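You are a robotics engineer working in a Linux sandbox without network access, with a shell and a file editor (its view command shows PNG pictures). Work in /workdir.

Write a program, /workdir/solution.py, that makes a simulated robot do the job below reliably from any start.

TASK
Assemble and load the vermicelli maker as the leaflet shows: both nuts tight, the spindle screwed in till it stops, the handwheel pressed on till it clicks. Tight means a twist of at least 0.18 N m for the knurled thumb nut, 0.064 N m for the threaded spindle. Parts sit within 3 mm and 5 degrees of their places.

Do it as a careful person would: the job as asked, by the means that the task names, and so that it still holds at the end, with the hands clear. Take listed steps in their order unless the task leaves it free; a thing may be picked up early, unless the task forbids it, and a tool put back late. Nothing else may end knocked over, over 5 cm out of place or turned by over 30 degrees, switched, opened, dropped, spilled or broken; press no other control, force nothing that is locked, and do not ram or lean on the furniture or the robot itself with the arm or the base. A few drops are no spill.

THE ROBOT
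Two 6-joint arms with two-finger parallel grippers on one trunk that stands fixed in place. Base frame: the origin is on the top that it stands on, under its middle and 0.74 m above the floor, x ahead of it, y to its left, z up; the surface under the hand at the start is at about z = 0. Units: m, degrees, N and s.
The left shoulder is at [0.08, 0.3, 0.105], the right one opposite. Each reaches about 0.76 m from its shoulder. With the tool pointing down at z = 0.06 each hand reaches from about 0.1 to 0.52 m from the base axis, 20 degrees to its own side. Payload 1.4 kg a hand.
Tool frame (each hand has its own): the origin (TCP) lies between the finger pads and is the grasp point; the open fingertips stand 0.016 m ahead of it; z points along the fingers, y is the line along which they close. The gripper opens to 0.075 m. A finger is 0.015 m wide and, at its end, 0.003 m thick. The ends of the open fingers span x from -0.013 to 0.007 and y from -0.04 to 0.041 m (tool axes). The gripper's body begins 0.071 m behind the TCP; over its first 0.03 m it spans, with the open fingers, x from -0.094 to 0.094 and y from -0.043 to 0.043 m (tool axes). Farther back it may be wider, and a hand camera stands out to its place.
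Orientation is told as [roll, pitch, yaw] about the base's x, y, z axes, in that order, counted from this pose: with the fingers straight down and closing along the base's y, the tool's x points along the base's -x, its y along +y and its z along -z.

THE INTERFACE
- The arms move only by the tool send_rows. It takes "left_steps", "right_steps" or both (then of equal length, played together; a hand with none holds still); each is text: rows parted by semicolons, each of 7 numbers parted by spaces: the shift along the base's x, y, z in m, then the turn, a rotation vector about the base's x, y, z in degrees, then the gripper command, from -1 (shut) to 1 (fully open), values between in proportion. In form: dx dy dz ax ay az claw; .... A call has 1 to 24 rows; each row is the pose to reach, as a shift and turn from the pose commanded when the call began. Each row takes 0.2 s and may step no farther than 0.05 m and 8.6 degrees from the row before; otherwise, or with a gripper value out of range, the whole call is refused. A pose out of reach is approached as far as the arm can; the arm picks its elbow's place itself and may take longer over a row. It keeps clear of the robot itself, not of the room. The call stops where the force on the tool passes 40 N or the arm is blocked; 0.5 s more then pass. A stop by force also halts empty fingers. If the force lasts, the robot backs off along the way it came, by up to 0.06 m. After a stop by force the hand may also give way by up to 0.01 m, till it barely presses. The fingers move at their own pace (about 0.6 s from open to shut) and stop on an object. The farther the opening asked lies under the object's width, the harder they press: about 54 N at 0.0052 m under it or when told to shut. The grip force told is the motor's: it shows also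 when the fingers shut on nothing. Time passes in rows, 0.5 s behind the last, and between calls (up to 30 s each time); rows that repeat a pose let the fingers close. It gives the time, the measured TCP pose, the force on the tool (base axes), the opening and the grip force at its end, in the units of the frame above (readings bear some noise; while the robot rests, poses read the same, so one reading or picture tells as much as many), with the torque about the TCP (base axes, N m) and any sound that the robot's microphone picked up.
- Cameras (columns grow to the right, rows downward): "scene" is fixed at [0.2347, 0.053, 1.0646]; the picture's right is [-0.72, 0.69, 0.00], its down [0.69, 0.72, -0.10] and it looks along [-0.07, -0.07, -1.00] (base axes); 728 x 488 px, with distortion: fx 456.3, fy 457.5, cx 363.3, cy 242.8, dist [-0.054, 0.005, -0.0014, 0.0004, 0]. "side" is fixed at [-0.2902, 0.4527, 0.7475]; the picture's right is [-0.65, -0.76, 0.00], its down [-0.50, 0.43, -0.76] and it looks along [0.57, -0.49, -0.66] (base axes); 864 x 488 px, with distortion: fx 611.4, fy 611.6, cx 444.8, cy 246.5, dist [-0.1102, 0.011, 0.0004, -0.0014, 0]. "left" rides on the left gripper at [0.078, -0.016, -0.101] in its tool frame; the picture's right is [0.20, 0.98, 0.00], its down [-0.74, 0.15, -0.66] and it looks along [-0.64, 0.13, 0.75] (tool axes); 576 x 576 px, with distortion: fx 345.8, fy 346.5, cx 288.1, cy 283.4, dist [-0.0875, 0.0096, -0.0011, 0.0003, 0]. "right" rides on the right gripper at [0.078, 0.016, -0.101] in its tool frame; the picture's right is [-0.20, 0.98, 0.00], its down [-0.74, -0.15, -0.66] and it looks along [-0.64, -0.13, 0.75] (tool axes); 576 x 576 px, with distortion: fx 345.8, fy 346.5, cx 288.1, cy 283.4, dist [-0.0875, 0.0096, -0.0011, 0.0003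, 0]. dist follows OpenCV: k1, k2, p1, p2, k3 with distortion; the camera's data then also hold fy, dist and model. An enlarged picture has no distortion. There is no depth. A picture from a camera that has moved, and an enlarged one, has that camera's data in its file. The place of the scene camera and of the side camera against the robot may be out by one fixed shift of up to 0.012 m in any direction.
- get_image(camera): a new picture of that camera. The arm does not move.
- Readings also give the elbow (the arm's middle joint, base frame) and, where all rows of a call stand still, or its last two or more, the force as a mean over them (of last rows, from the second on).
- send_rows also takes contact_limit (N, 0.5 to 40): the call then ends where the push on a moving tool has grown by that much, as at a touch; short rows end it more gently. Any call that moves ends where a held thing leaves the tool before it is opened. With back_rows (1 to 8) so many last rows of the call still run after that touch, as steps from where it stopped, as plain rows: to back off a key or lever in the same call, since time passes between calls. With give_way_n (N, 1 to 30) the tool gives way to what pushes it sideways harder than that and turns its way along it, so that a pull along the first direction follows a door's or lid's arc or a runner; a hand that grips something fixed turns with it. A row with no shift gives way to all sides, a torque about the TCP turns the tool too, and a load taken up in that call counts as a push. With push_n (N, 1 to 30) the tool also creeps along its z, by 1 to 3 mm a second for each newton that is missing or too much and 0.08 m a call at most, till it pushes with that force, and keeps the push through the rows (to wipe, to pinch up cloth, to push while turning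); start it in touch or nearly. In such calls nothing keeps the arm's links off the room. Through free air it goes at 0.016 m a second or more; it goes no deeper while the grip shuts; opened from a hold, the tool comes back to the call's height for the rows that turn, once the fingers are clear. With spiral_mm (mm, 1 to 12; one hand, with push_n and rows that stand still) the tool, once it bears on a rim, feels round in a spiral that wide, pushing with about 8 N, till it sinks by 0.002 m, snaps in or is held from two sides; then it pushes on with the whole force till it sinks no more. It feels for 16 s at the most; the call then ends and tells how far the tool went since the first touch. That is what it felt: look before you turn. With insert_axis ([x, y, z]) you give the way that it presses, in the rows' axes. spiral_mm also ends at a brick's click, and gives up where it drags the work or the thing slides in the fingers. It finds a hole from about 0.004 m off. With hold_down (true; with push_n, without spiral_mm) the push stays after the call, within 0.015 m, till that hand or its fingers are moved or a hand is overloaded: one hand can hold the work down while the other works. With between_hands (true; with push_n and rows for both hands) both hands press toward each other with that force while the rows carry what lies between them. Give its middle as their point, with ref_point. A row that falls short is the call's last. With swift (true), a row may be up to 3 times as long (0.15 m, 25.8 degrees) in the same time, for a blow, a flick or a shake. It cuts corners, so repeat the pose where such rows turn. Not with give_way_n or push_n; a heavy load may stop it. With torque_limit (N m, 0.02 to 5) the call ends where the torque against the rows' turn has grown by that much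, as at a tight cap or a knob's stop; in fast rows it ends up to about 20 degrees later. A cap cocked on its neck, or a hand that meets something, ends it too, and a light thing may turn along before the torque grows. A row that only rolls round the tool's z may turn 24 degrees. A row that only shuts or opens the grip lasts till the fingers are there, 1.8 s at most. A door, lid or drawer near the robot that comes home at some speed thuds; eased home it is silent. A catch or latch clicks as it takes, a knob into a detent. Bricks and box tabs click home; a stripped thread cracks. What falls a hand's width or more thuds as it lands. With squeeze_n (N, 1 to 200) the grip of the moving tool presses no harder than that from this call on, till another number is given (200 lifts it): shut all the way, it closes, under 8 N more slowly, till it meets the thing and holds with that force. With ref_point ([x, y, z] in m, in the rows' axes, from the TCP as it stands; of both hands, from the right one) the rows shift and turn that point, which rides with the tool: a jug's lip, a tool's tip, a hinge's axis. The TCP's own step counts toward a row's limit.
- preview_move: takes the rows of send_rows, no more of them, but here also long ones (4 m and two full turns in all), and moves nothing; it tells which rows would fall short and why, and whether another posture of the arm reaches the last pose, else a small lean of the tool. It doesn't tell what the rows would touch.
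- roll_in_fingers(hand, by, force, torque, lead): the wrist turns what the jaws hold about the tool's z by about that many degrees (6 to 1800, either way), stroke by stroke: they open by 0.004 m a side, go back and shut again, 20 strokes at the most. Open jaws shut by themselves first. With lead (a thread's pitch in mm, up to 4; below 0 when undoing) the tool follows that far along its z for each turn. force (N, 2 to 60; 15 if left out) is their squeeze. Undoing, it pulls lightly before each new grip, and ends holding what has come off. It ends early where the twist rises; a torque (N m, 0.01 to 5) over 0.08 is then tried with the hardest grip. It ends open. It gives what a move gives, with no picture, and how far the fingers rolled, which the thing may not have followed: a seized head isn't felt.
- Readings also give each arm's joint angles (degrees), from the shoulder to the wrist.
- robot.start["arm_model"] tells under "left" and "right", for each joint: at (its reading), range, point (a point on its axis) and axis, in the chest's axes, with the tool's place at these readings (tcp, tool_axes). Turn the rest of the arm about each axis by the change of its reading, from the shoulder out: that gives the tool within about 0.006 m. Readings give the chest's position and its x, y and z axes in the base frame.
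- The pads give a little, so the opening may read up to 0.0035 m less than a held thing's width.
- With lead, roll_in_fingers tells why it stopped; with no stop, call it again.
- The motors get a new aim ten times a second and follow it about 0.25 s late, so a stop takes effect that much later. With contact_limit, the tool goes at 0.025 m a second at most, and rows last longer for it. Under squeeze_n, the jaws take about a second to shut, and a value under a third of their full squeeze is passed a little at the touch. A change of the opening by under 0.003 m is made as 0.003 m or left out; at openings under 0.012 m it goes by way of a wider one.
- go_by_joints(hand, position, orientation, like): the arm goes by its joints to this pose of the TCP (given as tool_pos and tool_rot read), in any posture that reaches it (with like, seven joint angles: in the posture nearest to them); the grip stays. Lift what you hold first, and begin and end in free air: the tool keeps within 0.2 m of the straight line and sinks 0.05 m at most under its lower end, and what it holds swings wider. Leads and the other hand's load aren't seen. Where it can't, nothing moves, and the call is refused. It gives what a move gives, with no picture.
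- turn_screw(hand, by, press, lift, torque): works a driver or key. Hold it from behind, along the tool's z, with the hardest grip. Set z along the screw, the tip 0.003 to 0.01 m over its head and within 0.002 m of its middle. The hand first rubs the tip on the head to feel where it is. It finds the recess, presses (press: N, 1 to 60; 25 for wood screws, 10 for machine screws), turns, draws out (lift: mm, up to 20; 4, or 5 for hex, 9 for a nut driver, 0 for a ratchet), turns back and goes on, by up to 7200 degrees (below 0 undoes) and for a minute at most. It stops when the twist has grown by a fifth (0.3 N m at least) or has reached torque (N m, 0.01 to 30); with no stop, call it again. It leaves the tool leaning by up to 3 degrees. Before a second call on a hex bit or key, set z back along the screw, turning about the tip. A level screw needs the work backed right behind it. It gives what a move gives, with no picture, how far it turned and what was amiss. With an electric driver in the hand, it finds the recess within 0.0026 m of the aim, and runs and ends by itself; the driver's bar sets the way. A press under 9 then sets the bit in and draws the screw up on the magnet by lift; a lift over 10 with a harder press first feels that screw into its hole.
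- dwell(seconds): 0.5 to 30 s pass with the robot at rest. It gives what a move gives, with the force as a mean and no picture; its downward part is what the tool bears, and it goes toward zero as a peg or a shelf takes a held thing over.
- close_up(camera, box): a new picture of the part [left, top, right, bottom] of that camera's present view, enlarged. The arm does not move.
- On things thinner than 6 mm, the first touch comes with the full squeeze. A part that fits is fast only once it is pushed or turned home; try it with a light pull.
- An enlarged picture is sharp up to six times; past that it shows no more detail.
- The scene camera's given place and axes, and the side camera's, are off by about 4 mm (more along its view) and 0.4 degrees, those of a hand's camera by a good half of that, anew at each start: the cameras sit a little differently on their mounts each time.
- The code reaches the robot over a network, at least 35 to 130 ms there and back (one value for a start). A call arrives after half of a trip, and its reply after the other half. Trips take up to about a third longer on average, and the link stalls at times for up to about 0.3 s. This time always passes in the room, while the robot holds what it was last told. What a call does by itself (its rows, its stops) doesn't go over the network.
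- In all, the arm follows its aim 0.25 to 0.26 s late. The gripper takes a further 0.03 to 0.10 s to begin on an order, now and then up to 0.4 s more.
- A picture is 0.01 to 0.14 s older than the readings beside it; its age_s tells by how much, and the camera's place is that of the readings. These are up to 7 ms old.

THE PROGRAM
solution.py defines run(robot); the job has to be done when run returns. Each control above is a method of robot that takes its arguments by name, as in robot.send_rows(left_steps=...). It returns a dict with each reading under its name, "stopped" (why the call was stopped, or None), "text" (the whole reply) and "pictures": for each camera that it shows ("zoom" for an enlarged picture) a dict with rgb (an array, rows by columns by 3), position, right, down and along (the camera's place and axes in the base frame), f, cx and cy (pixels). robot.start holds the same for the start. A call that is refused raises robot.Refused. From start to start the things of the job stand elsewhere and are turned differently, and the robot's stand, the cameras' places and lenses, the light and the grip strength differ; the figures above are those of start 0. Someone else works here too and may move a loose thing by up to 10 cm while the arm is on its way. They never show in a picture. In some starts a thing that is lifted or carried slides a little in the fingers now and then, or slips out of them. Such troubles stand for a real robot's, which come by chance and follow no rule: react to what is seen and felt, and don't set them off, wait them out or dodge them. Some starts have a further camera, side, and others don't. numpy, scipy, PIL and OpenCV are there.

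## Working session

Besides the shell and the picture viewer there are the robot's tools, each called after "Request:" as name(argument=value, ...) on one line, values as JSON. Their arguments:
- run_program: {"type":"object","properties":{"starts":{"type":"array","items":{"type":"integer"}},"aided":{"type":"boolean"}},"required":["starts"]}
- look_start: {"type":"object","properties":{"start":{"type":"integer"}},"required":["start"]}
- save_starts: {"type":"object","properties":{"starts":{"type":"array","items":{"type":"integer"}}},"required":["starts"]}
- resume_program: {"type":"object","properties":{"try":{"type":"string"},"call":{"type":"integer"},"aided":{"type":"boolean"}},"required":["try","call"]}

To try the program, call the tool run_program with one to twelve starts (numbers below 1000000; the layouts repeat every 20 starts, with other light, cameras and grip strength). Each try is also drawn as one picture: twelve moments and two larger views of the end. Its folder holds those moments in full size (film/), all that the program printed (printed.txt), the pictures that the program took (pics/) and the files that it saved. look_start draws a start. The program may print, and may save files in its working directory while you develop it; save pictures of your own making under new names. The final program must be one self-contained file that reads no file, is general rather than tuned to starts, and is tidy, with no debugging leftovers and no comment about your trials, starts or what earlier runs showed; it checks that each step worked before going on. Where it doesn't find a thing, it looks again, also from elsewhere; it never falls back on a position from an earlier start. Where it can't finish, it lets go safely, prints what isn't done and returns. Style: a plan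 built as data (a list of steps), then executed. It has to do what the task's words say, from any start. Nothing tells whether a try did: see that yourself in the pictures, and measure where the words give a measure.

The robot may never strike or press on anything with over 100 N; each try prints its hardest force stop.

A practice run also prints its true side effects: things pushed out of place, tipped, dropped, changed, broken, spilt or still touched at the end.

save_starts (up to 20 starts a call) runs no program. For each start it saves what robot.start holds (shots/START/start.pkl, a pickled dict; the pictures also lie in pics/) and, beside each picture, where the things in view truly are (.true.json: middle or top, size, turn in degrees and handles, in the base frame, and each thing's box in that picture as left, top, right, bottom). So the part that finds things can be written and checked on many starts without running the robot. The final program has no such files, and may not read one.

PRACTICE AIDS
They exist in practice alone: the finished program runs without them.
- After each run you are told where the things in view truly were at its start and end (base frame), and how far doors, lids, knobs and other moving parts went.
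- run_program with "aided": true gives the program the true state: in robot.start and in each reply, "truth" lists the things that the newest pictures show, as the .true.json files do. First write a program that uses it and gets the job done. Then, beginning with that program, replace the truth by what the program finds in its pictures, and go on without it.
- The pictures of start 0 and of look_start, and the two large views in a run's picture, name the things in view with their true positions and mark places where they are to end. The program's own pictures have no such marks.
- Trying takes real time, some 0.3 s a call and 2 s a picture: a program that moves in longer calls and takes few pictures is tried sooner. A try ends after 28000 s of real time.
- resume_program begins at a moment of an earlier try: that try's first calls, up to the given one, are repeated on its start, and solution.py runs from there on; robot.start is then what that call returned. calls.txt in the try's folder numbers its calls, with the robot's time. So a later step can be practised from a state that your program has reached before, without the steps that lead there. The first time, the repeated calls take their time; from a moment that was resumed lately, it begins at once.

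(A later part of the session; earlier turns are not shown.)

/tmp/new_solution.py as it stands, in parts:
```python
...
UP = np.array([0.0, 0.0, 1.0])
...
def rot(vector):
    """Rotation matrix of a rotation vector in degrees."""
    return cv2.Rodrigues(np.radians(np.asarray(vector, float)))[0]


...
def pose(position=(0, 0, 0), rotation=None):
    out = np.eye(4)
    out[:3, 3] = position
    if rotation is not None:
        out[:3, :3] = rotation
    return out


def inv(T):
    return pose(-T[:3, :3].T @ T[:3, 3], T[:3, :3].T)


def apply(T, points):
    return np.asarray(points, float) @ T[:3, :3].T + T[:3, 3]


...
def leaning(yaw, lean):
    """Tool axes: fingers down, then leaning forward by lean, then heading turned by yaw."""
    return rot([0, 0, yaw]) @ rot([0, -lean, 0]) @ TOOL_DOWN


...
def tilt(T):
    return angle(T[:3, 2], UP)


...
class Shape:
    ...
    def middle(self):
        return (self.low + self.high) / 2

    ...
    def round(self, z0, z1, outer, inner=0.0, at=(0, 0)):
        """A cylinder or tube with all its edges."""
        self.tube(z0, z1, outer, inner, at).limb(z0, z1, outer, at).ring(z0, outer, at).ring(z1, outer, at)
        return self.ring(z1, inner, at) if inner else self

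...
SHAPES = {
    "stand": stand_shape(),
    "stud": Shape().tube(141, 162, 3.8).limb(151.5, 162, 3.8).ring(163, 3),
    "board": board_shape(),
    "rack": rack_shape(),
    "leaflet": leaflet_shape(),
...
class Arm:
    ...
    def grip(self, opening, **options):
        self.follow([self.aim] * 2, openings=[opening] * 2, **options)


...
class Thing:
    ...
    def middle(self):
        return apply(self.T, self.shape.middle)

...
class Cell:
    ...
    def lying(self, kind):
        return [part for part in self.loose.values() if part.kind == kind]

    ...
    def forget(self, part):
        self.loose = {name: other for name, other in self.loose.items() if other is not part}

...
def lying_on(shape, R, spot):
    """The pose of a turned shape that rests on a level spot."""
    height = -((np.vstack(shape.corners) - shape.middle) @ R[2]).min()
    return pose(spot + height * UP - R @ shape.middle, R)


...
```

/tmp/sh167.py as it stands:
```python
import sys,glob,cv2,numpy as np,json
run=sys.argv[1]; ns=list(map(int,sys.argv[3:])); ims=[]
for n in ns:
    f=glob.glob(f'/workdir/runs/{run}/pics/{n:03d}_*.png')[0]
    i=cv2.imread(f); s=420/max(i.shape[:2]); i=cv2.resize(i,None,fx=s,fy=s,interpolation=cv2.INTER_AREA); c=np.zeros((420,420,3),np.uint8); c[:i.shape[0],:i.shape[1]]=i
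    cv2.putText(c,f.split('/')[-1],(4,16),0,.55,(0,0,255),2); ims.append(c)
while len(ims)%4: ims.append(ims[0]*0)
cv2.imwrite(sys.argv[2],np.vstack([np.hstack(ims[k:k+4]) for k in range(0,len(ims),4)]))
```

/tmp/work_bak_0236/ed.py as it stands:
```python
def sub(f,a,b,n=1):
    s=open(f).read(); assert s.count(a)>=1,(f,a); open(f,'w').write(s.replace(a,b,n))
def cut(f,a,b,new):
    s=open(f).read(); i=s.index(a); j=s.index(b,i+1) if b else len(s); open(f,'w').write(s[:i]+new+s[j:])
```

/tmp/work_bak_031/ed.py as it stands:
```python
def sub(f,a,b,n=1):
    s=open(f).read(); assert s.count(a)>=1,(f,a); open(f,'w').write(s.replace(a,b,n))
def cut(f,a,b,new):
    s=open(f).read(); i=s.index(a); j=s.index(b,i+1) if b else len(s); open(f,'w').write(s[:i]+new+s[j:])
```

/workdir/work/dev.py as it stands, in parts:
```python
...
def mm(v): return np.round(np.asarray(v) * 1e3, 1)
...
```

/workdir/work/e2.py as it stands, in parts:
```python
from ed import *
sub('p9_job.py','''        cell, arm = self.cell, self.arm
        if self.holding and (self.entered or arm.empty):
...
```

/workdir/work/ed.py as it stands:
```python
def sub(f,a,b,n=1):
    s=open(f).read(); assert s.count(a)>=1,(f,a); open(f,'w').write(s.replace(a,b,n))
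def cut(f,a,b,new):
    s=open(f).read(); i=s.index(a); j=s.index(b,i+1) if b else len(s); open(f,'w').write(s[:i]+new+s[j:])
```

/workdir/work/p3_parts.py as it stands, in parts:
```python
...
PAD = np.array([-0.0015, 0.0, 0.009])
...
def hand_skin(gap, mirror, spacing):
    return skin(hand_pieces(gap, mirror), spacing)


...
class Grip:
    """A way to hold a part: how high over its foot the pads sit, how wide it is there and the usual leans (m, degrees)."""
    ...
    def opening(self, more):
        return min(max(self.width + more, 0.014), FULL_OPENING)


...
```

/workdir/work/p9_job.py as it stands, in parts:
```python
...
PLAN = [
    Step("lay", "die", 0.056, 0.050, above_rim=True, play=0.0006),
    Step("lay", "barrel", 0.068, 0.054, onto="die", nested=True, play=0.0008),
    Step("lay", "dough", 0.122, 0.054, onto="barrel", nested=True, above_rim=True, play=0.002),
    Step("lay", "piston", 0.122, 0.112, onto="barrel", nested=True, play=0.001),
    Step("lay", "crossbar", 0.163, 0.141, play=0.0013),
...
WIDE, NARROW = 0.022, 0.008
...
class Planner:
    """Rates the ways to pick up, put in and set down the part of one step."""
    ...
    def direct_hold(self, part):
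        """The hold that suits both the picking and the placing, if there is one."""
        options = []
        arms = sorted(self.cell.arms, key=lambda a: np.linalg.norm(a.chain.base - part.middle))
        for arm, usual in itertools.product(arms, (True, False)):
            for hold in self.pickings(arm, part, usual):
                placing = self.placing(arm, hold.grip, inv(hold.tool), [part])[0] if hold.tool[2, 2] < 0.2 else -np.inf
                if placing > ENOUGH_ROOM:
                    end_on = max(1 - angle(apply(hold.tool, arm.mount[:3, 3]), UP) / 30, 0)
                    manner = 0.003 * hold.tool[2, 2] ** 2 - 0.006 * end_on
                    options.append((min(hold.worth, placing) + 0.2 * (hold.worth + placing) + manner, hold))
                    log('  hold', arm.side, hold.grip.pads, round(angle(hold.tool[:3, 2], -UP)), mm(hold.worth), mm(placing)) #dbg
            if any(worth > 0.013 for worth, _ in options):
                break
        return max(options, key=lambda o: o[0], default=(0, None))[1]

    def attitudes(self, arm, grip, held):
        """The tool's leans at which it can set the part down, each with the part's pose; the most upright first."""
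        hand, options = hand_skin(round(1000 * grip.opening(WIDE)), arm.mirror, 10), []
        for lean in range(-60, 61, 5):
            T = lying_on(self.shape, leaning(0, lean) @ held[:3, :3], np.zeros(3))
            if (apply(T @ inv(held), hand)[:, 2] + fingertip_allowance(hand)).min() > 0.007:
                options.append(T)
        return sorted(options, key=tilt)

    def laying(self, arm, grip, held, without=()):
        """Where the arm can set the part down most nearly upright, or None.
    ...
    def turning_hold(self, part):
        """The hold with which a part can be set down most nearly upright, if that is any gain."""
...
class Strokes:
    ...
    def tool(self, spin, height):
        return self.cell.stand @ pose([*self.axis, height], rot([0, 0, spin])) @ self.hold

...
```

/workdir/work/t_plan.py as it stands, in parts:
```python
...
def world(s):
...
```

View /workdir/work/a.png

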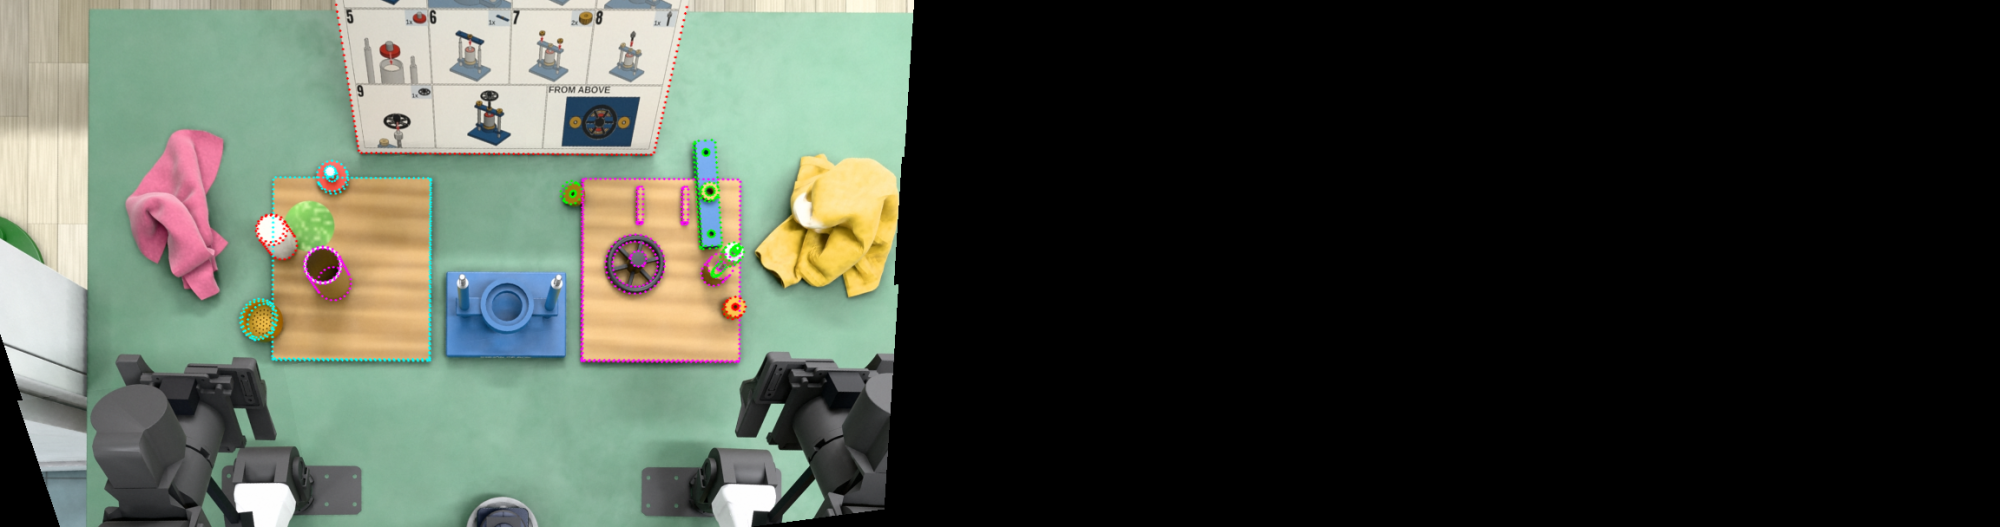

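```bash
cd /workdir/work; python3 /tmp/sh167.py 031_start167 c.png 305 307 314 331 333 341 351 391 392 393 434 440
```

```text
(no output)
```

View /workdir/work/c.png

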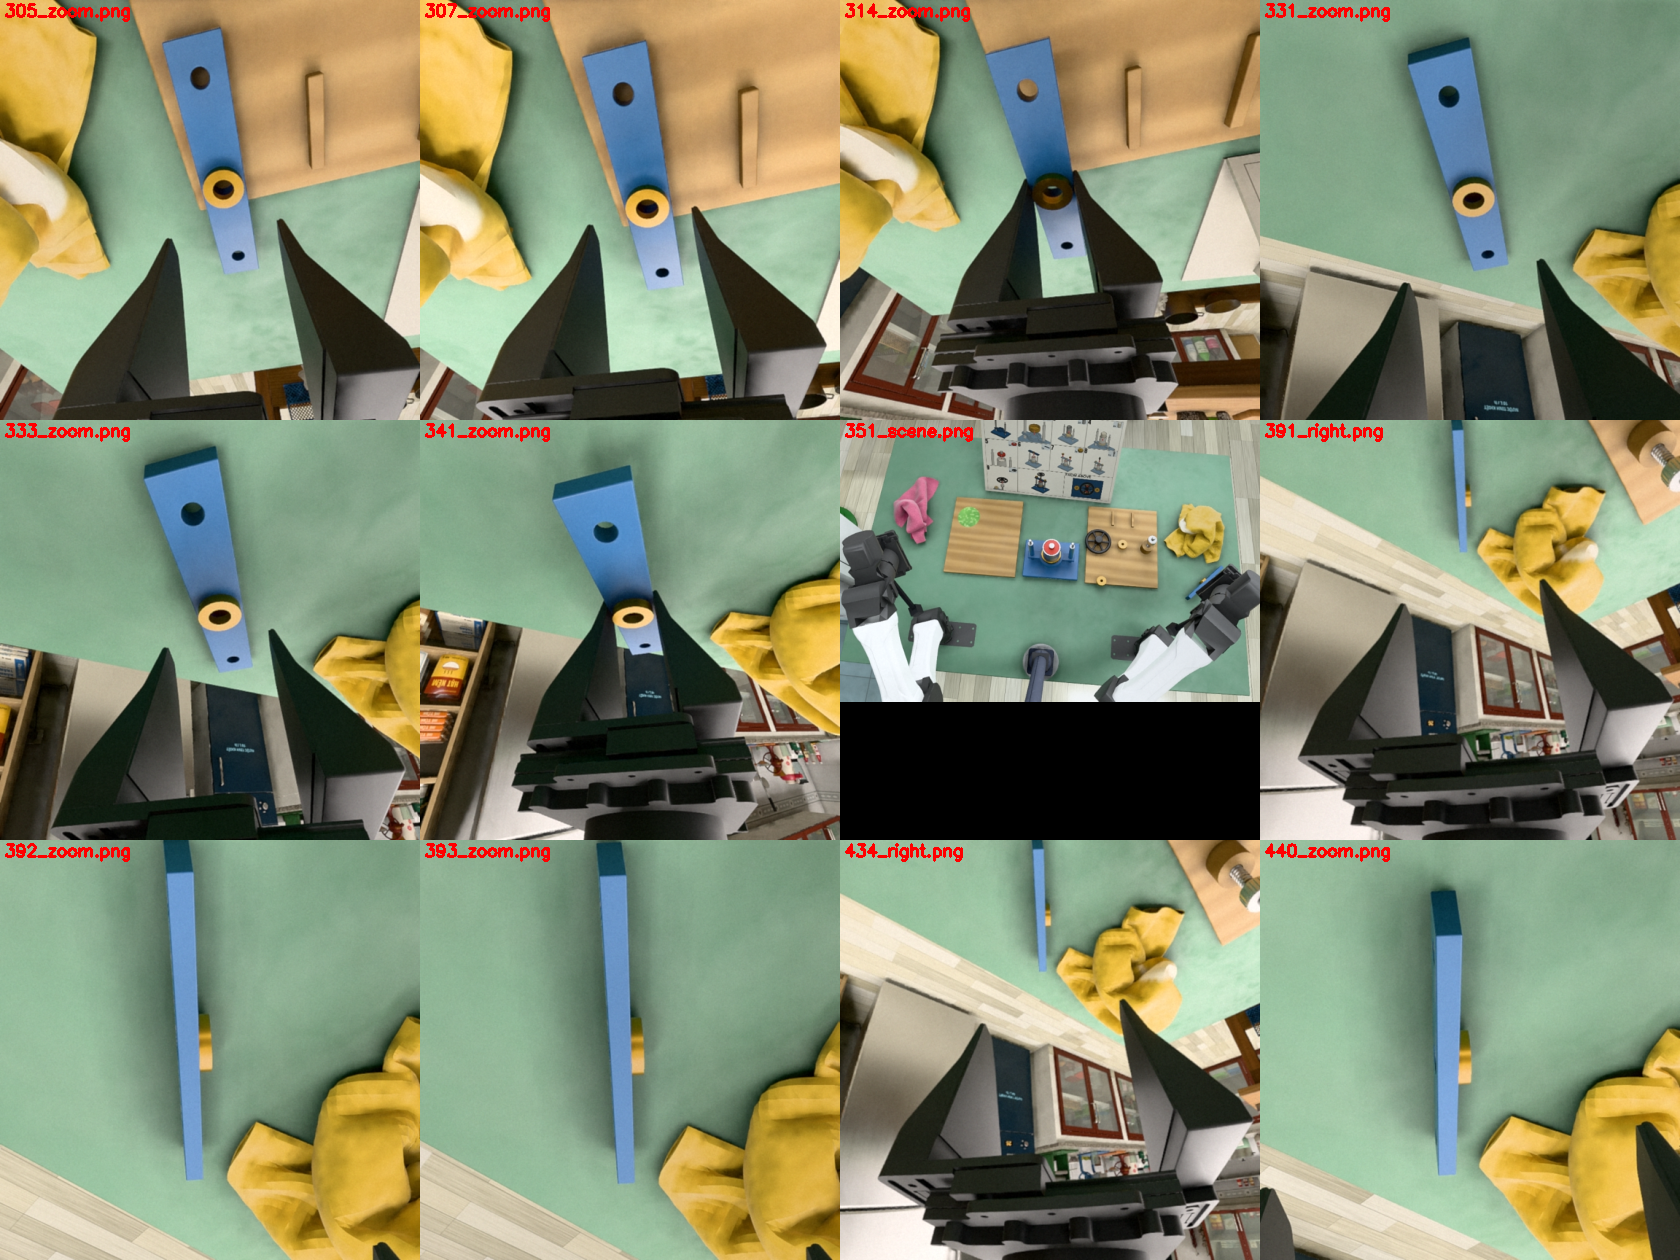

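```bash
cd /workdir/work; cat p3_parts.py; cat t_plan.py; cat t_162c.py
```

```text
# ---------------------------------------------------------------- the gripper

FINGER = ([(5, 16, 3), (-7, 16, 3), (8, -14, 9), (-31, -14, 9)],
          [(8, -14, 9), (-31, -14, 9), (11, -54, 25), (11, -64, 25), (-57, -36, 19), (-57, -64, 25)],
          [(-57, -36, 19), (-57, -64, 25), (-75, -46, 23), (-94, -51, 25), (-94, -64, 25)])
PAD = np.array([-0.0015, 0.0, 0.009])
FULL_OPENING = 0.075


def hand_pieces(gap, mirror):
    """Fingers (x, z and thickness at each corner), body, wrist and camera as convex pieces (mm, tool frame)."""
    fingers = [[(x, side * (gap / 2 + k * thick), z) for x, z, thick in piece for k in (0, 1)]
               for side in (-1, 1) for piece in FINGER]
    motor = [(-44 + 31 * np.cos(t), 31 * np.sin(t), z) for t in np.arange(8) * np.pi / 4 for z in (-84, -200)]
    stalk = [(x, mirror * y + dy, z + dz) for x, y, z in ((-16, 4, -114), (80, 16, -110)) for dy in (-5, 5) for dz in (-5, 5)]
    return fingers + [box_corners((-92, -43, -84), (6, 43, -62)), box_corners((-92, -16, -106), (-70, 16, -84)), motor,
                      stalk, box_corners((72, mirror * 18 - 14, -126), (100, mirror * 18 + 14, -96))]


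@functools.lru_cache(None)
def hand_shape(gap, mirror, with_camera):
    shape = Shape()
    for piece in hand_pieces(gap, mirror)[:None if with_camera else -2]:
        shape.hull(piece)
    return shape


@functools.lru_cache(None)
def hand_skin(gap, mirror, spacing):
    return skin(hand_pieces(gap, mirror), spacing)


def fingertip_allowance(points):
    """How much nearer to things than the rest of the hand its points may come."""
    return 0.006 * np.clip(1 + points[:, 2] / 0.025, 0, 1)


def fingertip_edges():
    """The outline of the open fingers as their own camera sees it."""
    shape = Shape()
    for side in (-1, 1):
        inner = [(7.0, 37.5, 16.3), (-5.6, 37.5, 16.0), (-29.7, 37.9, -14)]
        outer = [(7.0, 39.7, 16.3), (7.0, 45.0, -12), (9.0, 51.7, -33)]
        for a, b in [inner[:2], inner[1:], outer[:2], outer[1:]]:
            shape.line(np.multiply(a, (1, side, 1)), np.multiply(b, (1, side, 1)))
    return shape


# ---------------------------------------------------------------- the things of the job (mm, origin under the middle)

POST = 58
HOLDER = (-5, -75)


def stand_shape():
    shape = Shape().block((-59.4, -84.4, 0), (59.4, 84.4, 12.5)).tube(40, 50, 35.9, 20.8).tube(50, 56, 35.9, 29)
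    for z, r in ((56, 35.9), (56, 29), (50, 29), (50, 20.8), (40, 20.8), (40, 35.9)):
        shape.ring(z, r)
    for side in (-1, 1):
        at = (0, side * POST)
        shape.tube(12, 141, 7, at=at).limb(50, 141, 7, at).ring(141, 7, at)
        shape.tube(141, 162, 4, at=at).limb(141, 162, 4, at).ring(163, 3, at)
        shape.block((-13, min(side * 33, side * 72), 40), (13, max(side * 33, side * 72), 50), edges=False)
    return shape


def board_shape():
    return Shape().block((-129.7, -112.2, 0), (129.7, 112.2, 8))


def rack_shape():
    """The board with the spindle's holder and the crossbar's rests."""
    shape = board_shape().round(8, 38, 17.8, 6.6, HOLDER)
    return shape.block((65, 28.5, 8), (115, 35.5, 16)).block((65, -35.5, 8), (115, -28.5, 16))


def leaflet_shape():
    sheet = [(0, -212, 0), (0, 212, 0), (153, 212, 265), (153, -212, 265)]
    shape = Shape().hull(sheet + [(193, -212, 0), (193, 212, 0)])
    for k in range(4):
        shape.line(sheet[k - 1], sheet[k])
    return shape


SHAPES = {
    "stand": stand_shape(),
    "stud": Shape().tube(141, 162, 3.8).limb(151.5, 162, 3.8).ring(163, 3),
    "board": board_shape(),
    "rack": rack_shape(),
    "leaflet": leaflet_shape(),
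    "die": Shape().tube(0, 18, 28.5, 25.5).tube(0, 4, 28.2).limb(2, 18, 28.5)
                  .ring(18, 28.5).ring(18, 25.5).ring(4, 25.5).ring(0, 27.5),
    "barrel": Shape().round(0, 68, 25, 22.3).ring(0, 22.3),
    "dough": Shape().tube(3, 55, 21).tube(0, 58, 18).limb(3, 55, 21).ring(58, 18).ring(0, 18).ring(55, 21).ring(3, 21),
    "piston": Shape().round(1.5, 9, 21.4).tube(0, 9, 19.9).ring(0, 19.9).round(9, 23, 7.5),
    "crossbar": Shape().block((-14, -75, 0), (14, 75, 10)).round(10, 16, 12.5, 6.5)
                       .ring(10, 4.8, (0, POST)).ring(10, 4.8, (0, -POST)),
    "nut": Shape().tube(5, 16, 14, 4.2).limb(5, 16, 14.3).ring(5, 14).ring(16, 14).ring(16, 4.2)
                  .round(0, 5, 9).ring(0, 4.2),
    "spindle": Shape().round(0, 10, 4.7).round(10, 64, 5.8).round(64, 80.3, 12.7).round(80.3, 91, 4.9)
                      .tube(91, 94, 3.3).ring(94, 3.3),
    "handwheel": Shape().hoop(5, 37, 4.75).tube(0, 26, 11.1).limb(10, 26, 11.1).ring(26, 10.9),
}


@dataclass
class Grip:
    """A way to hold a part: how high over its foot the pads sit, how wide it is there and the usual leans (m, degrees)."""
    pads: float
    width: float
    leans: tuple = ()
    soft: bool = False
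    sideways: tuple = (0.0,)
    spins: tuple = tuple(range(-180, 180, 15))

    def tool(self, spin, lean, sideways=0.0):
        """The tool's pose in the part's frame."""
        R = leaning(spin, lean)
        return pose(self.pads * UP + R[:, 1] * sideways - R @ PAD, R)

    def opening(self, more):
        return min(max(self.width + more, 0.014), FULL_OPENING)


GRIPS = {
    "die": [Grip(0.0155, 0.003, (0, 5, 10), sideways=(-0.027, 0.027)), Grip(0.009, 0.057)],
    "barrel": [Grip(0.052, 0.050, (10, 15, 20, 25)), Grip(0.038, 0.050)],
    "dough": [Grip(0.046, 0.042, (10, 20, 30, 40), soft=True), Grip(0.033, 0.042, soft=True)],
    "piston": [Grip(0.0195, 0.015, (10, 15, 20, 25, 30)), Grip(0.005, 0.043)],
    "crossbar": [Grip(0.011, 0.028, (15, 20, 25, 30, 35), spins=(-90, 90)), Grip(0.004, 0.028, spins=(-90, 90))],
    "nut": [Grip(0.0125, 0.028, (10, 15, 20, 25, 30)), Grip(0.0105, 0.028)],
    "spindle": [Grip(0.0738, 0.026, (25, 30, 35, 40))],
    "handwheel": [Grip(0.020, 0.022, (30, 35, 40, 45, 50))],
}
REVERSIBLE = {"barrel", "dough"}
from dev import *
import dev,time,os
DBG['verbose']=os.environ.get('V')
NAME={'rack':'spindle board','board':'barrel board','spindle':'threaded spindle','barrel':'press barrel','stand':'maker stand'}
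def world(s):
    st=load(f'/workdir/shots/{s}/start.pkl'); things={}
    for f in glob.glob(f'/workdir/shots/{s}/pics/*.true.json'):
        for t in json.load(open(f))['things']: things[t['name'],tuple(t['centre'])]=t
    tr=lambda kind:[t for t in things.values() if t['name'].endswith(NAME.get(kind,kind))]
    cell=Cell(type('R',(),{'start':st})())
    for a in cell.arms: a.q=a.aim=np.array([-35-10*a.mirror,-50,110,70,90,0.]); a.T=a.errors.true(a.q)
    def flat(kind):
        t=tr(kind)[0]; R=rot([0,0,t['yaw']+90]); return pose((np.array(t['centre'])-R@SHAPES[kind].middle)*[1,1,0],R)
    cell.stand=flat('stand')
    for k in ('board','rack','leaflet'): cell.fixed[k]=Thing(k,SHAPES[k],flat(k))
    cell.fixed['wall']=Thing('wall',Shape().block((-900, 0, 0), (1200, 300, 900), edges=False),pose([0,cell.stand[1,3]+.58,0]))
    for n in ('napkin','t-shirt'):
        for t in tr(n)[:1]: cell.fixed[n]=Thing('cloth',Cloth().tube(0,35,70).tube(0,60,45),pose([*t['centre'][:2],0]))
    for kind in GRIPS:
        for t in tr(kind):
            p=np.array(t['centre']); b=min((cell.fixed[k] for k in ('board','rack')),key=lambda b:np.linalg.norm(b.T[:3,3]-p)); o=(p-b.T[:3,3])[:2]/[.13,.1125]
            out=np.array([np.sign(o[0]),0,0]) if abs(o[0])>abs(o[1]) else np.array([0,np.sign(o[1]),0])
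            R=rot([0,0,t['yaw']-90]) if kind=='crossbar' else rot([0,0,t['yaw']+90])@rot([0,90,0]) if t['tilt']>80 else rot(np.cross(UP,out)*t['tilt'])
            if t['tilt']>80: R=rot([0,0,{1:-7,2:-96}.get(s,t['yaw']-90)])@rot([0,90,0])
            cell.add_loose(Thing(kind,SHAPES[kind],pose(p-R@SHAPES[kind].middle,R)))
    return cell
if __name__=='__main__':
  for s in map(int,sys.argv[1:]) if sys.argv[1:] else range(20):
    cell=world(s); out=[]; t00=time.time()
    for step in PLAN:
        P=Planner(cell,step); L=[]; dev.log=lambda *a:L.append(a); t0=time.time()
        if step.action=='screw':
            S=[Strokes(P,a) for a in cell.arms]; out.append('~'+'/'.join(f'{x.first-x.last:.0f}@{angle(x.hold[:3,2],-UP):.0f}' if x.hold is not None else '-' for x in S)); cell.mounted[step.part].T[2,3]=step.place; continue
        if not cell.lying(step.kind): out.append(step.kind+' ?'); cell.mounted[step.part]=Thing(step.kind,SHAPES[step.kind],pose([0,step.side,step.place])); continue
        part=min(cell.lying(step.kind),key=lambda t:tilt(t.T)); h=P.direct_hold(part); txt=step.kind[:3]+(f'({tilt(part.T):.0f})' if tilt(part.T)>20 else '')
        if h:
            w,hi=P.placing(h.arm,h.grip,inv(h.tool),[part]); txt+=f" {h.arm.side[0]}{angle(h.tool[:3,2],-UP)*-np.sign(h.tool[2,0]):.0f} {h.worth*1e3:.0f}/{w*1e3:.0f}"
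            if step.force:
                q=h.arm.reach(shifted(hi,-.015*UP)); txt+=f" m{h.arm.chain.margin(h.arm.chain.bearing(q,apply(cell.stand,P.centre),-38*UP)):.0f}"
        else:
            h=P.turning_hold(part); txt+=' TURN '+str([a[1:] for a in L if 'turning' in a[0]][-1:])
        if time.time()-t0>8: txt+=f' {time.time()-t0:.0f}s'
        if os.environ.get('V'): print(step.part,*L,sep='\n')
        out.append(txt); del cell.loose[part.name]; part.T=pose([0,step.side,step.place]); cell.mounted[step.part]=part
    print(s,f'{time.time()-t00:.0f}s',' | '.join(out),flush=True)
from t_162b import *
import dev
dev.DBG={}; dev.log=lambda *a: None
best=pickle.load(open('/tmp/best162.pkl','rb')); part=cell.loose['0 nut']
pl=Planner(cell,PLAN[7])
def plan(T):
    part.T=T; t=time.time(); d=pl.direct_hold(part); h=d or pl.turning_hold(part)
    return ('none' if h is None else f"{'direct' if d else 'turning'} {h.arm.side} pads {h.grip.pads} lean {angle(h.tool[:3,2],-UP):.0f} worth {h.worth*1e3:.1f} toolz {np.round((h.T@h.tool)[:3,2],2)} y_z {(h.T@h.tool)[2,1]:.2f}")+f' {time.time()-t:.0f}s'
if __name__=='__main__':
    print(plan(best[567]))
    for at in ((0.292,-0.455,0),(0.40,-0.2,0.008),(0.23,-0.25,0)):
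        for yaw in range(0,360,45):
            print(at,yaw,plan(lying_on(sh,rot([0,0,yaw])@rot([0,45,0]),np.array(at))),flush=True)
```

```bash
cd /workdir/work; cat p7_cell.py; cat p1_geom.py | grep -A6 "^def " | grep -v '^--$' | head -120; cat main1.py m_all.py
```

```text
# ---------------------------------------------------------------- the workplace

class Thing:
    def __init__(self, name, shape, T):
        self.name, self.shape, self.T = name, shape, T
        self.kind, self.score, self.eye = name.split()[-1], 0.0, None

    @property
    def middle(self):
        return apply(self.T, self.shape.middle)

    @property
    def radius(self):
        return float(np.max(self.shape.high - self.shape.low) / 2 * 1.2)


class Cell:
    """The robot and what is known of the things round it. Mounted parts are placed in the stand's frame."""

    def __init__(self, robot):
        self.robot, self.clicks, self.last_arm = robot, 0, None
        self.arms = [Arm(self, "left"), Arm(self, "right")]
        self.scene = Eye(robot, "scene")
        self.stand, self.mounted, self.loose, self.fixed = None, {}, {}, {}
        self.fixed["table"] = Thing("table", Shape().block((-900, -900, -100), (1200, 900, 0), edges=False), np.eye(4))
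        self.fixed["mast"] = Thing("mast", Shape().tube(0, 600, 50), np.eye(4))
        for arm in self.arms:
            plate = Shape().block((-38, -102, 0), (38, 102, 10), edges=False)
            self.fixed[arm.side + " plate"] = Thing("plate", plate, pose([*arm.chain.base[:2], 0]))

    def note(self, reading):
        self.clicks += bool(re.search("heard:.*(click|snap)", reading["text"]))
        for arm in self.arms:
            arm.update(reading)
        return reading

    def other(self, arm):
        return self.arms[arm is self.arms[0]]

    def assembly(self, without=()):
        parts = [(part.shape, part.T) for part in self.mounted.values() if part not in without]
        return Group([(SHAPES["stand"], np.eye(4))] + parts)

    def lying(self, kind):
        return [part for part in self.loose.values() if part.kind == kind]

    def things(self, without=(), with_cloth=True):
        placed = [(t.shape, t.T) for t in (*self.fixed.values(), *self.loose.values())
                  if t not in without and (with_cloth or t.kind not in ("cloth", "table", "wall"))]
        return placed + ([] if self.stand is None else [(self.assembly(without), self.stand)])

    def obstacles(self, arm, without=(), with_arm=True):
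        other = self.other(arm)
        load = [(other.load.shape, other.T @ other.held)] if other.load else []
        return Group(self.things(without) + (other.body(berth=Arm.BERTH) + load if with_arm else []))

    def hands(self, eye, without=None):
        """What of the robot and its loads can hide things from a camera."""
        loads = [(arm.load.shape, arm.T @ arm.held) for arm in self.arms if arm.load and arm.load is not without]
        return loads + [piece for arm in self.arms for piece in arm.body(with_camera=arm.eye is not eye)]

    def supports(self):
        """What parts may lie on."""
        level = [(t.shape, t.T) for t in self.fixed.values() if t.kind in ("table", "board", "rack", "plate")]
        return Group(level + [(SHAPES["stand"], self.stand)])

    def holders(self):
        """The poses in which the spindle can stand upright."""
        return [t.T @ pose(np.array([*HOLDER, 8]) / 1000) for t in self.fixed.values() if t.kind == "rack"]

    def add_loose(self, part):
        part.name = next(name for k in itertools.count() if (name := f"{k} {part.kind}") not in self.loose)
        self.loose[part.name] = part

    def forget(self, part):
        self.loose = {name: other for name, other in self.loose.items() if other is not part}

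    def free_spots(self, arm):
        """Level places with room round them, within an arm's easy reach; the best first."""
        everything, supports, spots = self.obstacles(arm, with_arm=False), self.supports(), []
        disk = np.array([r * rot([0, 0, yaw])[:, 0] for yaw in range(0, 360, 30) for r in (0.02, 0.04)])
        for x, y in itertools.product(np.arange(0.18, 0.5, 0.02), np.arange(-0.2, 0.21, 0.02)):
            at = np.array([x, arm.chain.base[1] + y, 0.03])
            floors = at[2] - supports.distance(at + disk)
            if np.ptp(floors) < 0.001 and everything.distance(at + disk).min() > 0.018:
                room = np.mean(everything.distance(at + 2.5 * disk) > 0.018)
                spots.append((room - 2 * abs(np.linalg.norm((at - arm.chain.base)[:2]) - 0.3), np.append(at[:2], floors[0])))
        best = []
        for _, spot in sorted(spots, key=lambda s: -s[0]):
            if all(np.linalg.norm(spot - other) > 0.07 for other in best):
                best.append(spot)
        return best[:4]

    def tuck(self, arm):
        """Fold the arm away, out of the scene camera's view of the work."""
        arm.travel(np.array([-25.0 if arm.side == "left" else -45.0, -50, 110, 70, 90, 0]))

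    # ------------------------------------------------ looking

    def viewpoints(self, arm, target, distances, elevations, swings=range(-75, 76, 15)):
        """Reachable joint readings from which the arm's camera has the target in clear view."""
        home = heading(arm.chain.base - target)
        glances = [(12, 0), (24, 0), (20, 22), (20, -22), (34, 0)]
        for distance, elevation, side, (below, past) in itertools.product(distances, elevations, swings, glances):
            camera = target + distance * (rot([0, 0, home + side]) @ rot([0, -elevation, 0]))[:, 0]
            R = leaning(home + side + past + 180, 90 - elevation - below)
            q = arm.reach(pose(camera - R @ arm.mount[:3, 3], R))
            if q is not None:
                yield q, camera

    def see_stand(self, eye, views, search=0.0, loose=(0.004, 0.5, 2.0), without=()):
        """Fit the assembly, without the parts whose places are in doubt, in a camera's pictures."""
        shift, lean, turn = loose
        prior = stiffness(shift, (lean, lean, turn))
        guess, assembly = self.stand if eye.stand is None else eye.stand, self.assembly(without)
        blockers = self.hands(eye) + [(t.shape, t.T) for t in self.loose.values()] + [(p.shape, guess @ p.T) for p in without]
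        found = fit(assembly, guess, views, prior, blockers, search)
        return fit(assembly, found.T, views, prior, blockers, coarse=2) if search else found

    def stand_corners(self):
        height = max([0.165] + [corners_of(p.shape, p.T)[:, 2].max() for p in self.mounted.values()])
        return apply(self.stand, np.vstack([box_corners((-0.07, -0.095, 0), (0.07, 0.095, 0.01)),
                                            box_corners((-0.02, -0.08, 0.1), (0.02, 0.08, height + 0.01))]))

    def calibrate(self, arm):
        """Learn the arm's errors from its camera's views of the stand."""
        sightings, target = [], apply(self.stand, [0, 0, 0.07])
        for distance, elevation, side in ((0.33, 40, 0), (0.28, 50, -45), (0.24, 55, 0), (0.28, 50, 45), (0.3, 25, 45),
                                          (0.24, 35, 10), (0.3, 25, -40)):
            obstacles = self.obstacles(arm)
            options = self.viewpoints(arm, target, [distance], [elevation, elevation - 8], [side, 0.7 * side, 0.4 * side])
            q = next((q for q, _ in options if arm.clearance(q, obstacles) > 0.03), None)
            if q is None:
                continue
            arm.travel(q)
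            arm.eye.stand = None
            rough = len(sightings) < 2
            view = arm.eye.whole() if rough else arm.eye.zoom(self.stand_corners())
            found = self.see_stand(arm.eye, [view], 0.045 if rough else 0.012, (0.02, 4.0, 4.0))
            if found.score > 0.5:
                sightings.append((arm.q, self.stand @ inv(found.T) @ arm.T))
                arm.errors = arm.errors.fitted(sightings)
                arm.update(arm.reading)
        arm.eye.stand = None
        if len(sightings) < 3:
            raise Trouble(f"the {arm.side} camera did not see the stand")
def unit(v):
    v = np.asarray(v, float)
    return v / max(np.linalg.norm(v), 1e-12)


def rot(vector):
    """Rotation matrix of a rotation vector in degrees."""
    return cv2.Rodrigues(np.radians(np.asarray(vector, float)))[0]


def rotvec(matrix):
    return Rotation.from_matrix(matrix[:3, :3]).as_rotvec(degrees=True)


def pose(position=(0, 0, 0), rotation=None):
    out = np.eye(4)
    out[:3, 3] = position
    if rotation is not None:
        out[:3, :3] = rotation
    return out

def inv(T):
    return pose(-T[:3, :3].T @ T[:3, 3], T[:3, :3].T)


def apply(T, points):
    return np.asarray(points, float) @ T[:3, :3].T + T[:3, 3]


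def shifted(T, shift):
    return pose(T[:3, 3] + shift, T[:3, :3])


def turned(T, vector, about=None):
    """T turned by a rotation vector (degrees, outer axes) about a point, by default its own origin."""
    about = T[:3, 3] if about is None else np.asarray(about, float)
    R = rot(vector)
    return pose(about + R @ (T[:3, 3] - about), R @ T[:3, :3])


def swing(a, b):
    """The shortest rotation vector (degrees) that takes direction a to direction b."""
    axis = np.cross(a, b)
    return unit(axis) * np.degrees(np.arctan2(np.linalg.norm(axis), np.dot(a, b)))


def angle(a, b):
    return np.degrees(np.arctan2(np.linalg.norm(np.cross(a, b)), np.dot(a, b)))


def upright(position, axis=UP):
    return pose(position, rot(swing(UP, unit(axis))))


def leaning(yaw, lean):
    """Tool axes: fingers down, then leaning forward by lean, then heading turned by yaw."""
    return rot([0, 0, yaw]) @ rot([0, -lean, 0]) @ TOOL_DOWN


def wrap(degrees, period=360.0):
    return (degrees + period / 2) % period - period / 2


def difference(a, b):
    """Shift (m) and turn (degrees) that lead from pose b to pose a."""
    return np.r_[a[:3, 3] - b[:3, 3], np.degrees(cv2.Rodrigues(a[:3, :3] @ b[:3, :3].T)[0].ravel())]


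def between(a, b, share):
    step = difference(b, a) * share
    return turned(shifted(a, step[:3]), step[3:])


def tilt(T):
    return angle(T[:3, 2], UP)


def heading(direction):
    return np.degrees(np.arctan2(direction[1], direction[0]))


def levelled(T, position):
    """T at another position, with its z axis swung upright."""
    return pose(position, rot(swing(T[:3, 2], UP)) @ T[:3, :3])


def scattered(T, by):
    """T, and T shifted by so much to six sides."""
    return [T] + [shifted(T, by * rot([0, 0, yaw])[:, 0]) for yaw in range(0, 360, 60)]


def from_segment(points, a, b):
    share = np.clip((points - a) @ (b - a) / np.dot(b - a, b - a), 0, 1)
    return np.linalg.norm(points - a - np.outer(share, b - a), axis=1)
import types
class _P(pickle.Pickler):
    def persistent_id(s, o): return 'robot' if isinstance(o, Counting) else None
def save(cell, survey, name):
    sys.modules.setdefault(Cell.__module__, types.ModuleType(Cell.__module__)).__dict__.update({k: v for k, v in globals().items() if isinstance(v, type)})
    try:
        for e in [cell.scene] + [a.eye for a in cell.arms]: e.first.blurs = {}
        for a in cell.arms: a.reading = {k: v for k, v in a.reading.items() if k != 'pictures'}
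        with open(name + '.pkl', 'wb') as f: _P(f).dump(dict(survey=survey, calls=DBG['calls']))
    except Exception as e: log('save failed', e)
class _U(pickle.Unpickler):
    def find_class(s, m, n): return globals()[n] if n in globals() and (m.startswith('<run') or m == '__main__') else super().find_class(m, n)
    def persistent_load(s, p): return s.robot
def restore(robot, path):
    u = _U(open(path, 'rb')); u.robot = robot; D = u.load(); DBG['calls'] = D['calls']
    if robot: D['survey'].cell.note(robot.dwell(seconds=.5))
    return D['survey']
def quiet(f):
    def run(robot):
        sys.stdout=open('log.txt','w')
        try: f(Counting(robot))
        except Exception:
            import traceback; traceback.print_exc(file=sys.stdout); print(traceback.format_exc()[-300:],file=sys.__stdout__)
        finally: print({k: round(v) for k, v in DBG.items() if k[:2] in ('n ', 'wa')}, 'cpu', round(time.process_time())); sys.stdout.flush(); sys.stdout=sys.__stdout__
    return run
run = quiet(run)
```

```bash
cd /workdir/work; python3 - <<'E'
from ed import sub
import inspect; print(inspect.getsource(sub))
E
cat > t_rest.py <<'E'
from t_plan import *
dev.log=lambda *a:None
POSES={'die':(90,180),'piston':(135,180,45),'crossbar':(90,180),'nut':(90,180),'spindle':(84,98),'handwheel':(150,),'barrel':(90,)}
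for kind in sys.argv[1:]:
    cell=world(7); k=next(i for i,s in enumerate(PLAN) if s.kind==kind)
    for step in PLAN[:k]:
        if step.action!='screw': p=cell.lying(step.kind)[0]; del cell.loose[p.name]; p.T=pose([0,step.side,step.place]); cell.mounted[step.part]=p
        else: cell.mounted[step.part].T[2,3]=step.place
    P=Planner(cell,PLAN[k]); part=cell.lying(kind)[0]
    at=np.array([.33,.2,.008]) if k<4 else np.array([.274,-.478,0]) if kind=='crossbar' else np.array([.31,-.22,.008])
    if k<4:
        for o in list(cell.loose.values()):
            if o is not part and np.linalg.norm(o.middle-at)<.07: cell.forget(o)
    for by in POSES[kind]:
        out=[]
        for yaw in ((44,) if by==180 and kind!='crossbar' else (44,104,164,224,284,344)):
            part.T=lying_on(SHAPES[kind],rot([0,0,yaw])@rot([0,by,0]),at); t=time.time()
            d=P.direct_hold(part); h=d or P.turning_hold(part)
            out.append(('none' if h is None else 'direct' if d else f"turn->{tilt(P.laying(h.arm,h.grip,inv(h.tool),[part])):.0f}")+f'({time.time()-t:.0f}s)')
        print(kind,by,*out,flush=True)
E
(timeout 500 python3 t_rest.py crossbar nut spindle handwheel &  timeout 500 python3 t_rest.py die piston barrel; wait)
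```

```text
def sub(f,a,b,n=1):
    s=open(f).read(); assert s.count(a)>=1,(f,a); open(f,'w').write(s.replace(a,b,n))

crossbar 90 none(1s) none(0s) none(0s) none(0s) none(0s) none(0s)
crossbar 180 turn->110(3s) turn->95(4s) turn->95(4s) turn->110(3s) turn->95(4s) turn->95(3s)
die 90 direct(4s) direct(5s) direct(2s) direct(5s) direct(5s) turn->30(11s)
die 180 turn->90(11s)
nut 90 direct(6s) direct(4s) direct(3s) direct(4s) direct(5s) direct(6s)
nut 180 turn->105(22s)
spindle 84 direct(2s) direct(2s) direct(2s) direct(2s) direct(5s) direct(2s)
piston 135 turn->60(12s) turn->50(10s) turn->50(9s) direct(4s) turn->55(9s) turn->70(8s)
spindle 98 direct(2s) direct(2s) direct(2s) direct(2s) direct(3s) direct(2s)
piston 180 turn->90(9s)
piston 45 direct(1s) direct(2s) direct(4s) direct(2s) direct(1s) direct(5s)
handwheel 150 none(3s) turn->105(4s) turn->105(5s) turn->105(3s) turn->105(5s) turn->115(5s)
barrel 90 direct(11s) direct(8s) direct(5s) direct(9s) direct(12s) direct(5s)
```

```bash
cd /workdir/work; python3 - <<'E'
from ed import sub
sub('p3_parts.py','''    """A way to hold a part: how high over its foot the pads sit, how wide it is there and the usual leans (m, degrees)."""
''','''    """A way to hold a part: how high over its foot the pads sit, how wide it is there and the usual leans (m, degrees).

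    With edge, the fingers come over one of the part's long edges and take it by its faces, that far from its middle.
    """
''')
sub('p3_parts.py','''    spins: tuple = tuple(range(-180, 180, 15))
''','''    spins: tuple = tuple(range(-180, 180, 15))
    edge: float = 0.0
''')
sub('p3_parts.py','''        R = leaning(spin, lean)
        return pose(self.pads * UP + R[:, 1] * sideways - R @ PAD, R)
''','''        R = rot([0, 90 * np.sign(self.edge), 0]) @ leaning(spin, lean)
        return pose((self.edge, 0, self.pads) + R[:, 1] * sideways - R @ PAD, R)
''')
sub('p3_parts.py','''Grip(0.004, 0.028, spins=(-90, 90))],
''','''Grip(0.004, 0.028, spins=(-90, 90)),
                 Grip(0.008, 0.016, spins=(-90, 90), edge=0.007), Grip(0.008, 0.016, spins=(-90, 90), edge=-0.007)],
''')
sub('p9_job.py','''                placing = self.placing(arm, hold.grip, inv(hold.tool), [part])[0] if hold.tool[2, 2] < 0.2 else -np.inf
''','''                from_above = hold.tool[2, 2] < 0.2 and not hold.grip.edge
                placing = self.placing(arm, hold.grip, inv(hold.tool), [part])[0] if from_above else -np.inf
''')
sub('p9_job.py','''        """The tool's leans at which it can set the part down, each with the part's pose; the most upright first."""
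        hand, options = hand_skin(round(1000 * grip.opening(WIDE)), arm.mirror, 10), []
        for lean in range(-60, 61, 5):
            T = lying_on(self.shape, leaning(0, lean) @ held[:3, :3], np.zeros(3))
''','''        """The poses in which the hand can set the part down; the most upright first.

        A part that is held by its faces is leaned over on its edge, so far that it sinks flat when it is let go.
        """
        hand, options = hand_skin(round(1000 * grip.opening(WIDE)), arm.mirror, 10), []
        leaned = [leaning(0, lean) @ held[:3, :3] for lean in range(-60, 61, 5)]
        on_edge = [rot([0, 0, yaw]) @ rot([0, -53 * np.sign(grip.edge), 0]) for yaw in (-90, 90)]
        for R in on_edge if grip.edge else leaned:
            T = lying_on(self.shape, R, np.zeros(3))
''')
E
cat > t_edge.py <<'E'
from t_plan import *
dev.log=lambda *a:None
cell=world(7)
for step in PLAN[:4]:
    p=cell.lying(step.kind)[0]; del cell.loose[p.name]; p.T=pose([0,step.side,step.place]); cell.mounted[step.part]=p
P=Planner(cell,PLAN[4]); part=cell.lying('crossbar')[0]
for at in ((.274,-.478,0),(.2,-.25,0),(.52,-.25,0)):
  for yaw in (44,104,164,224,284,344):
    part.T=lying_on(SHAPES['crossbar'],rot([0,0,yaw])@rot([0,90,0]),np.array(at)); t=time.time()
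    d=P.direct_hold(part); h=d or P.turning_hold(part)
    if h is None: print(at,yaw,'none'); continue
    pl=P.laying(h.arm,h.grip,inv(h.tool),[part]); tool=pl@h.tool; hand=apply(tool,hand_skin(38,h.arm.mirror,4))
    print(at,yaw,'direct' if d else 'turn',h.arm.side,h.grip.edge,'worth',mm(h.worth),'toolz',np.round((h.T@h.tool)[:3,2],2),'tilt',round(tilt(pl)),'at',mm(pl[:3,3]),'toolz',np.round(tool[:3,2],2),'lowest',mm(hand[:,2].min()),f'{time.time()-t:.0f}s',flush=True)
E
timeout 300 python3 t_edge.py
```

```text
(0.274, -0.478, 0) 44 turn right -0.007 worth 18.3 toolz [-0.12  0.12 -0.98] tilt 53 at [ 194.8 -503.6   11.2] toolz [ 0.39  0.48 -0.79] lowest 2.1 3s
(0.274, -0.478, 0) 104 turn right -0.007 worth 17.5 toolz [-0.17 -0.04 -0.98] tilt 53 at [ 225.9 -417.4   11.2] toolz [-0.48 -0.39 -0.79] lowest 2.1 3s
(0.274, -0.478, 0) 164 turn right -0.007 worth 17.4 toolz [ 0.09  0.33 -0.94] tilt 53 at [ 202.7 -494.1   11.2] toolz [-0.55 -0.37 -0.75] lowest 1.6 3s
(0.274, -0.478, 0) 224 turn right -0.007 worth 18.3 toolz [-0.12  0.12 -0.98] tilt 53 at [ 205.2 -496.2   11.2] toolz [-0.59 -0.2  -0.79] lowest 2.1 2s
(0.274, -0.478, 0) 284 turn right -0.007 worth 17.5 toolz [-0.17 -0.04 -0.98] tilt 53 at [ 274.8 -316.2   19.2] toolz [ 0.38 -0.48 -0.79] lowest 10.1 3s
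(0.274, -0.478, 0) 344 turn right -0.007 worth 17.4 toolz [ 0.09  0.33 -0.94] tilt 53 at [ 283.7 -314.7   19.2] toolz [-0.05 -0.66 -0.75] lowest 9.6 3s
(0.2, -0.25, 0) 44 turn right -0.007 worth 17.6 toolz [-0.24  0.25 -0.94] tilt 53 at [ 235.7 -495.2   11.2] toolz [ 0.63 -0.19 -0.75] lowest 1.6 3s
(0.2, -0.25, 0) 104 turn right -0.007 worth 18.2 toolz [-0.33 -0.08 -0.94] tilt 53 at [ 235.7 -495.2   11.2] toolz [ 0.63 -0.19 -0.75] lowest 1.6 2s
(0.2, -0.25, 0) 164 turn left -0.007 worth 17.8 toolz [-0.18 -0.62 -0.77] tilt 53 at [342.1 206.1  19.2] toolz [ 0.45 -0.65 -0.61] lowest 8.7 3s
(0.2, -0.25, 0) 224 turn right -0.007 worth 17.6 toolz [-0.24  0.25 -0.94] tilt 53 at [ 242.  -493.8   11.2] toolz [-0.5  -0.43 -0.75] lowest 1.6 3s
(0.2, -0.25, 0) 284 turn right -0.007 worth 18.2 toolz [-0.33 -0.08 -0.94] tilt 53 at [ 242.  -493.8   11.2] toolz [-0.5  -0.43 -0.75] lowest 1.6 2s
(0.2, -0.25, 0) 344 turn left -0.007 worth 17.8 toolz [-0.18 -0.62 -0.77] tilt 53 at [337.9 194.1  19.2] toolz [ 0.76  0.22 -0.61] lowest 8.7 3s
(0.52, -0.25, 0) 44 turn right -0.007 worth 12.4 toolz [ 0.12 -0.12 -0.98] tilt 53 at [ 235.3 -504.2   11.2] toolz [ 0.56  0.27 -0.79] lowest 1.9 2s
(0.52, -0.25, 0) 104 turn right -0.007 worth 12.0 toolz [ 0.33  0.08 -0.94] tilt 53 at [ 235.3 -504.2   11.2] toolz [ 0.65  0.12 -0.75] lowest 1.3 2s
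(0.52, -0.25, 0) 164 turn right -0.007 worth 11.6 toolz [-0. -0. -1.] tilt 53 at [ 244.7 -495.6   11.2] toolz [-0.45 -0.4  -0.8 ] lowest 2.8 2s
(0.52, -0.25, 0) 224 turn right -0.007 worth 12.4 toolz [ 0.12 -0.12 -0.98] tilt 53 at [ 244.7 -495.6   11.2] toolz [-0.32 -0.53 -0.79] lowest 1.9 2s
(0.52, -0.25, 0) 284 turn right -0.007 worth 12.0 toolz [ 0.33  0.08 -0.94] tilt 53 at [ 244.7 -495.6   11.2] toolz [-0.19 -0.63 -0.75] lowest 1.3 3s
(0.52, -0.25, 0) 344 turn right -0.007 worth 11.6 toolz [ 0. -0. -1.] tilt 53 at [ 235.3 -504.2   11.2] toolz [ 0.45  0.4  -0.8 ] lowest 2.8 5s
```

Request:
save_starts(starts=[167])

```text
shots/167: start.pkl, pics/000_scene.true.json, pics/000_right.true.json, pics/000_left.true.json, pics/000_side.true.json
```

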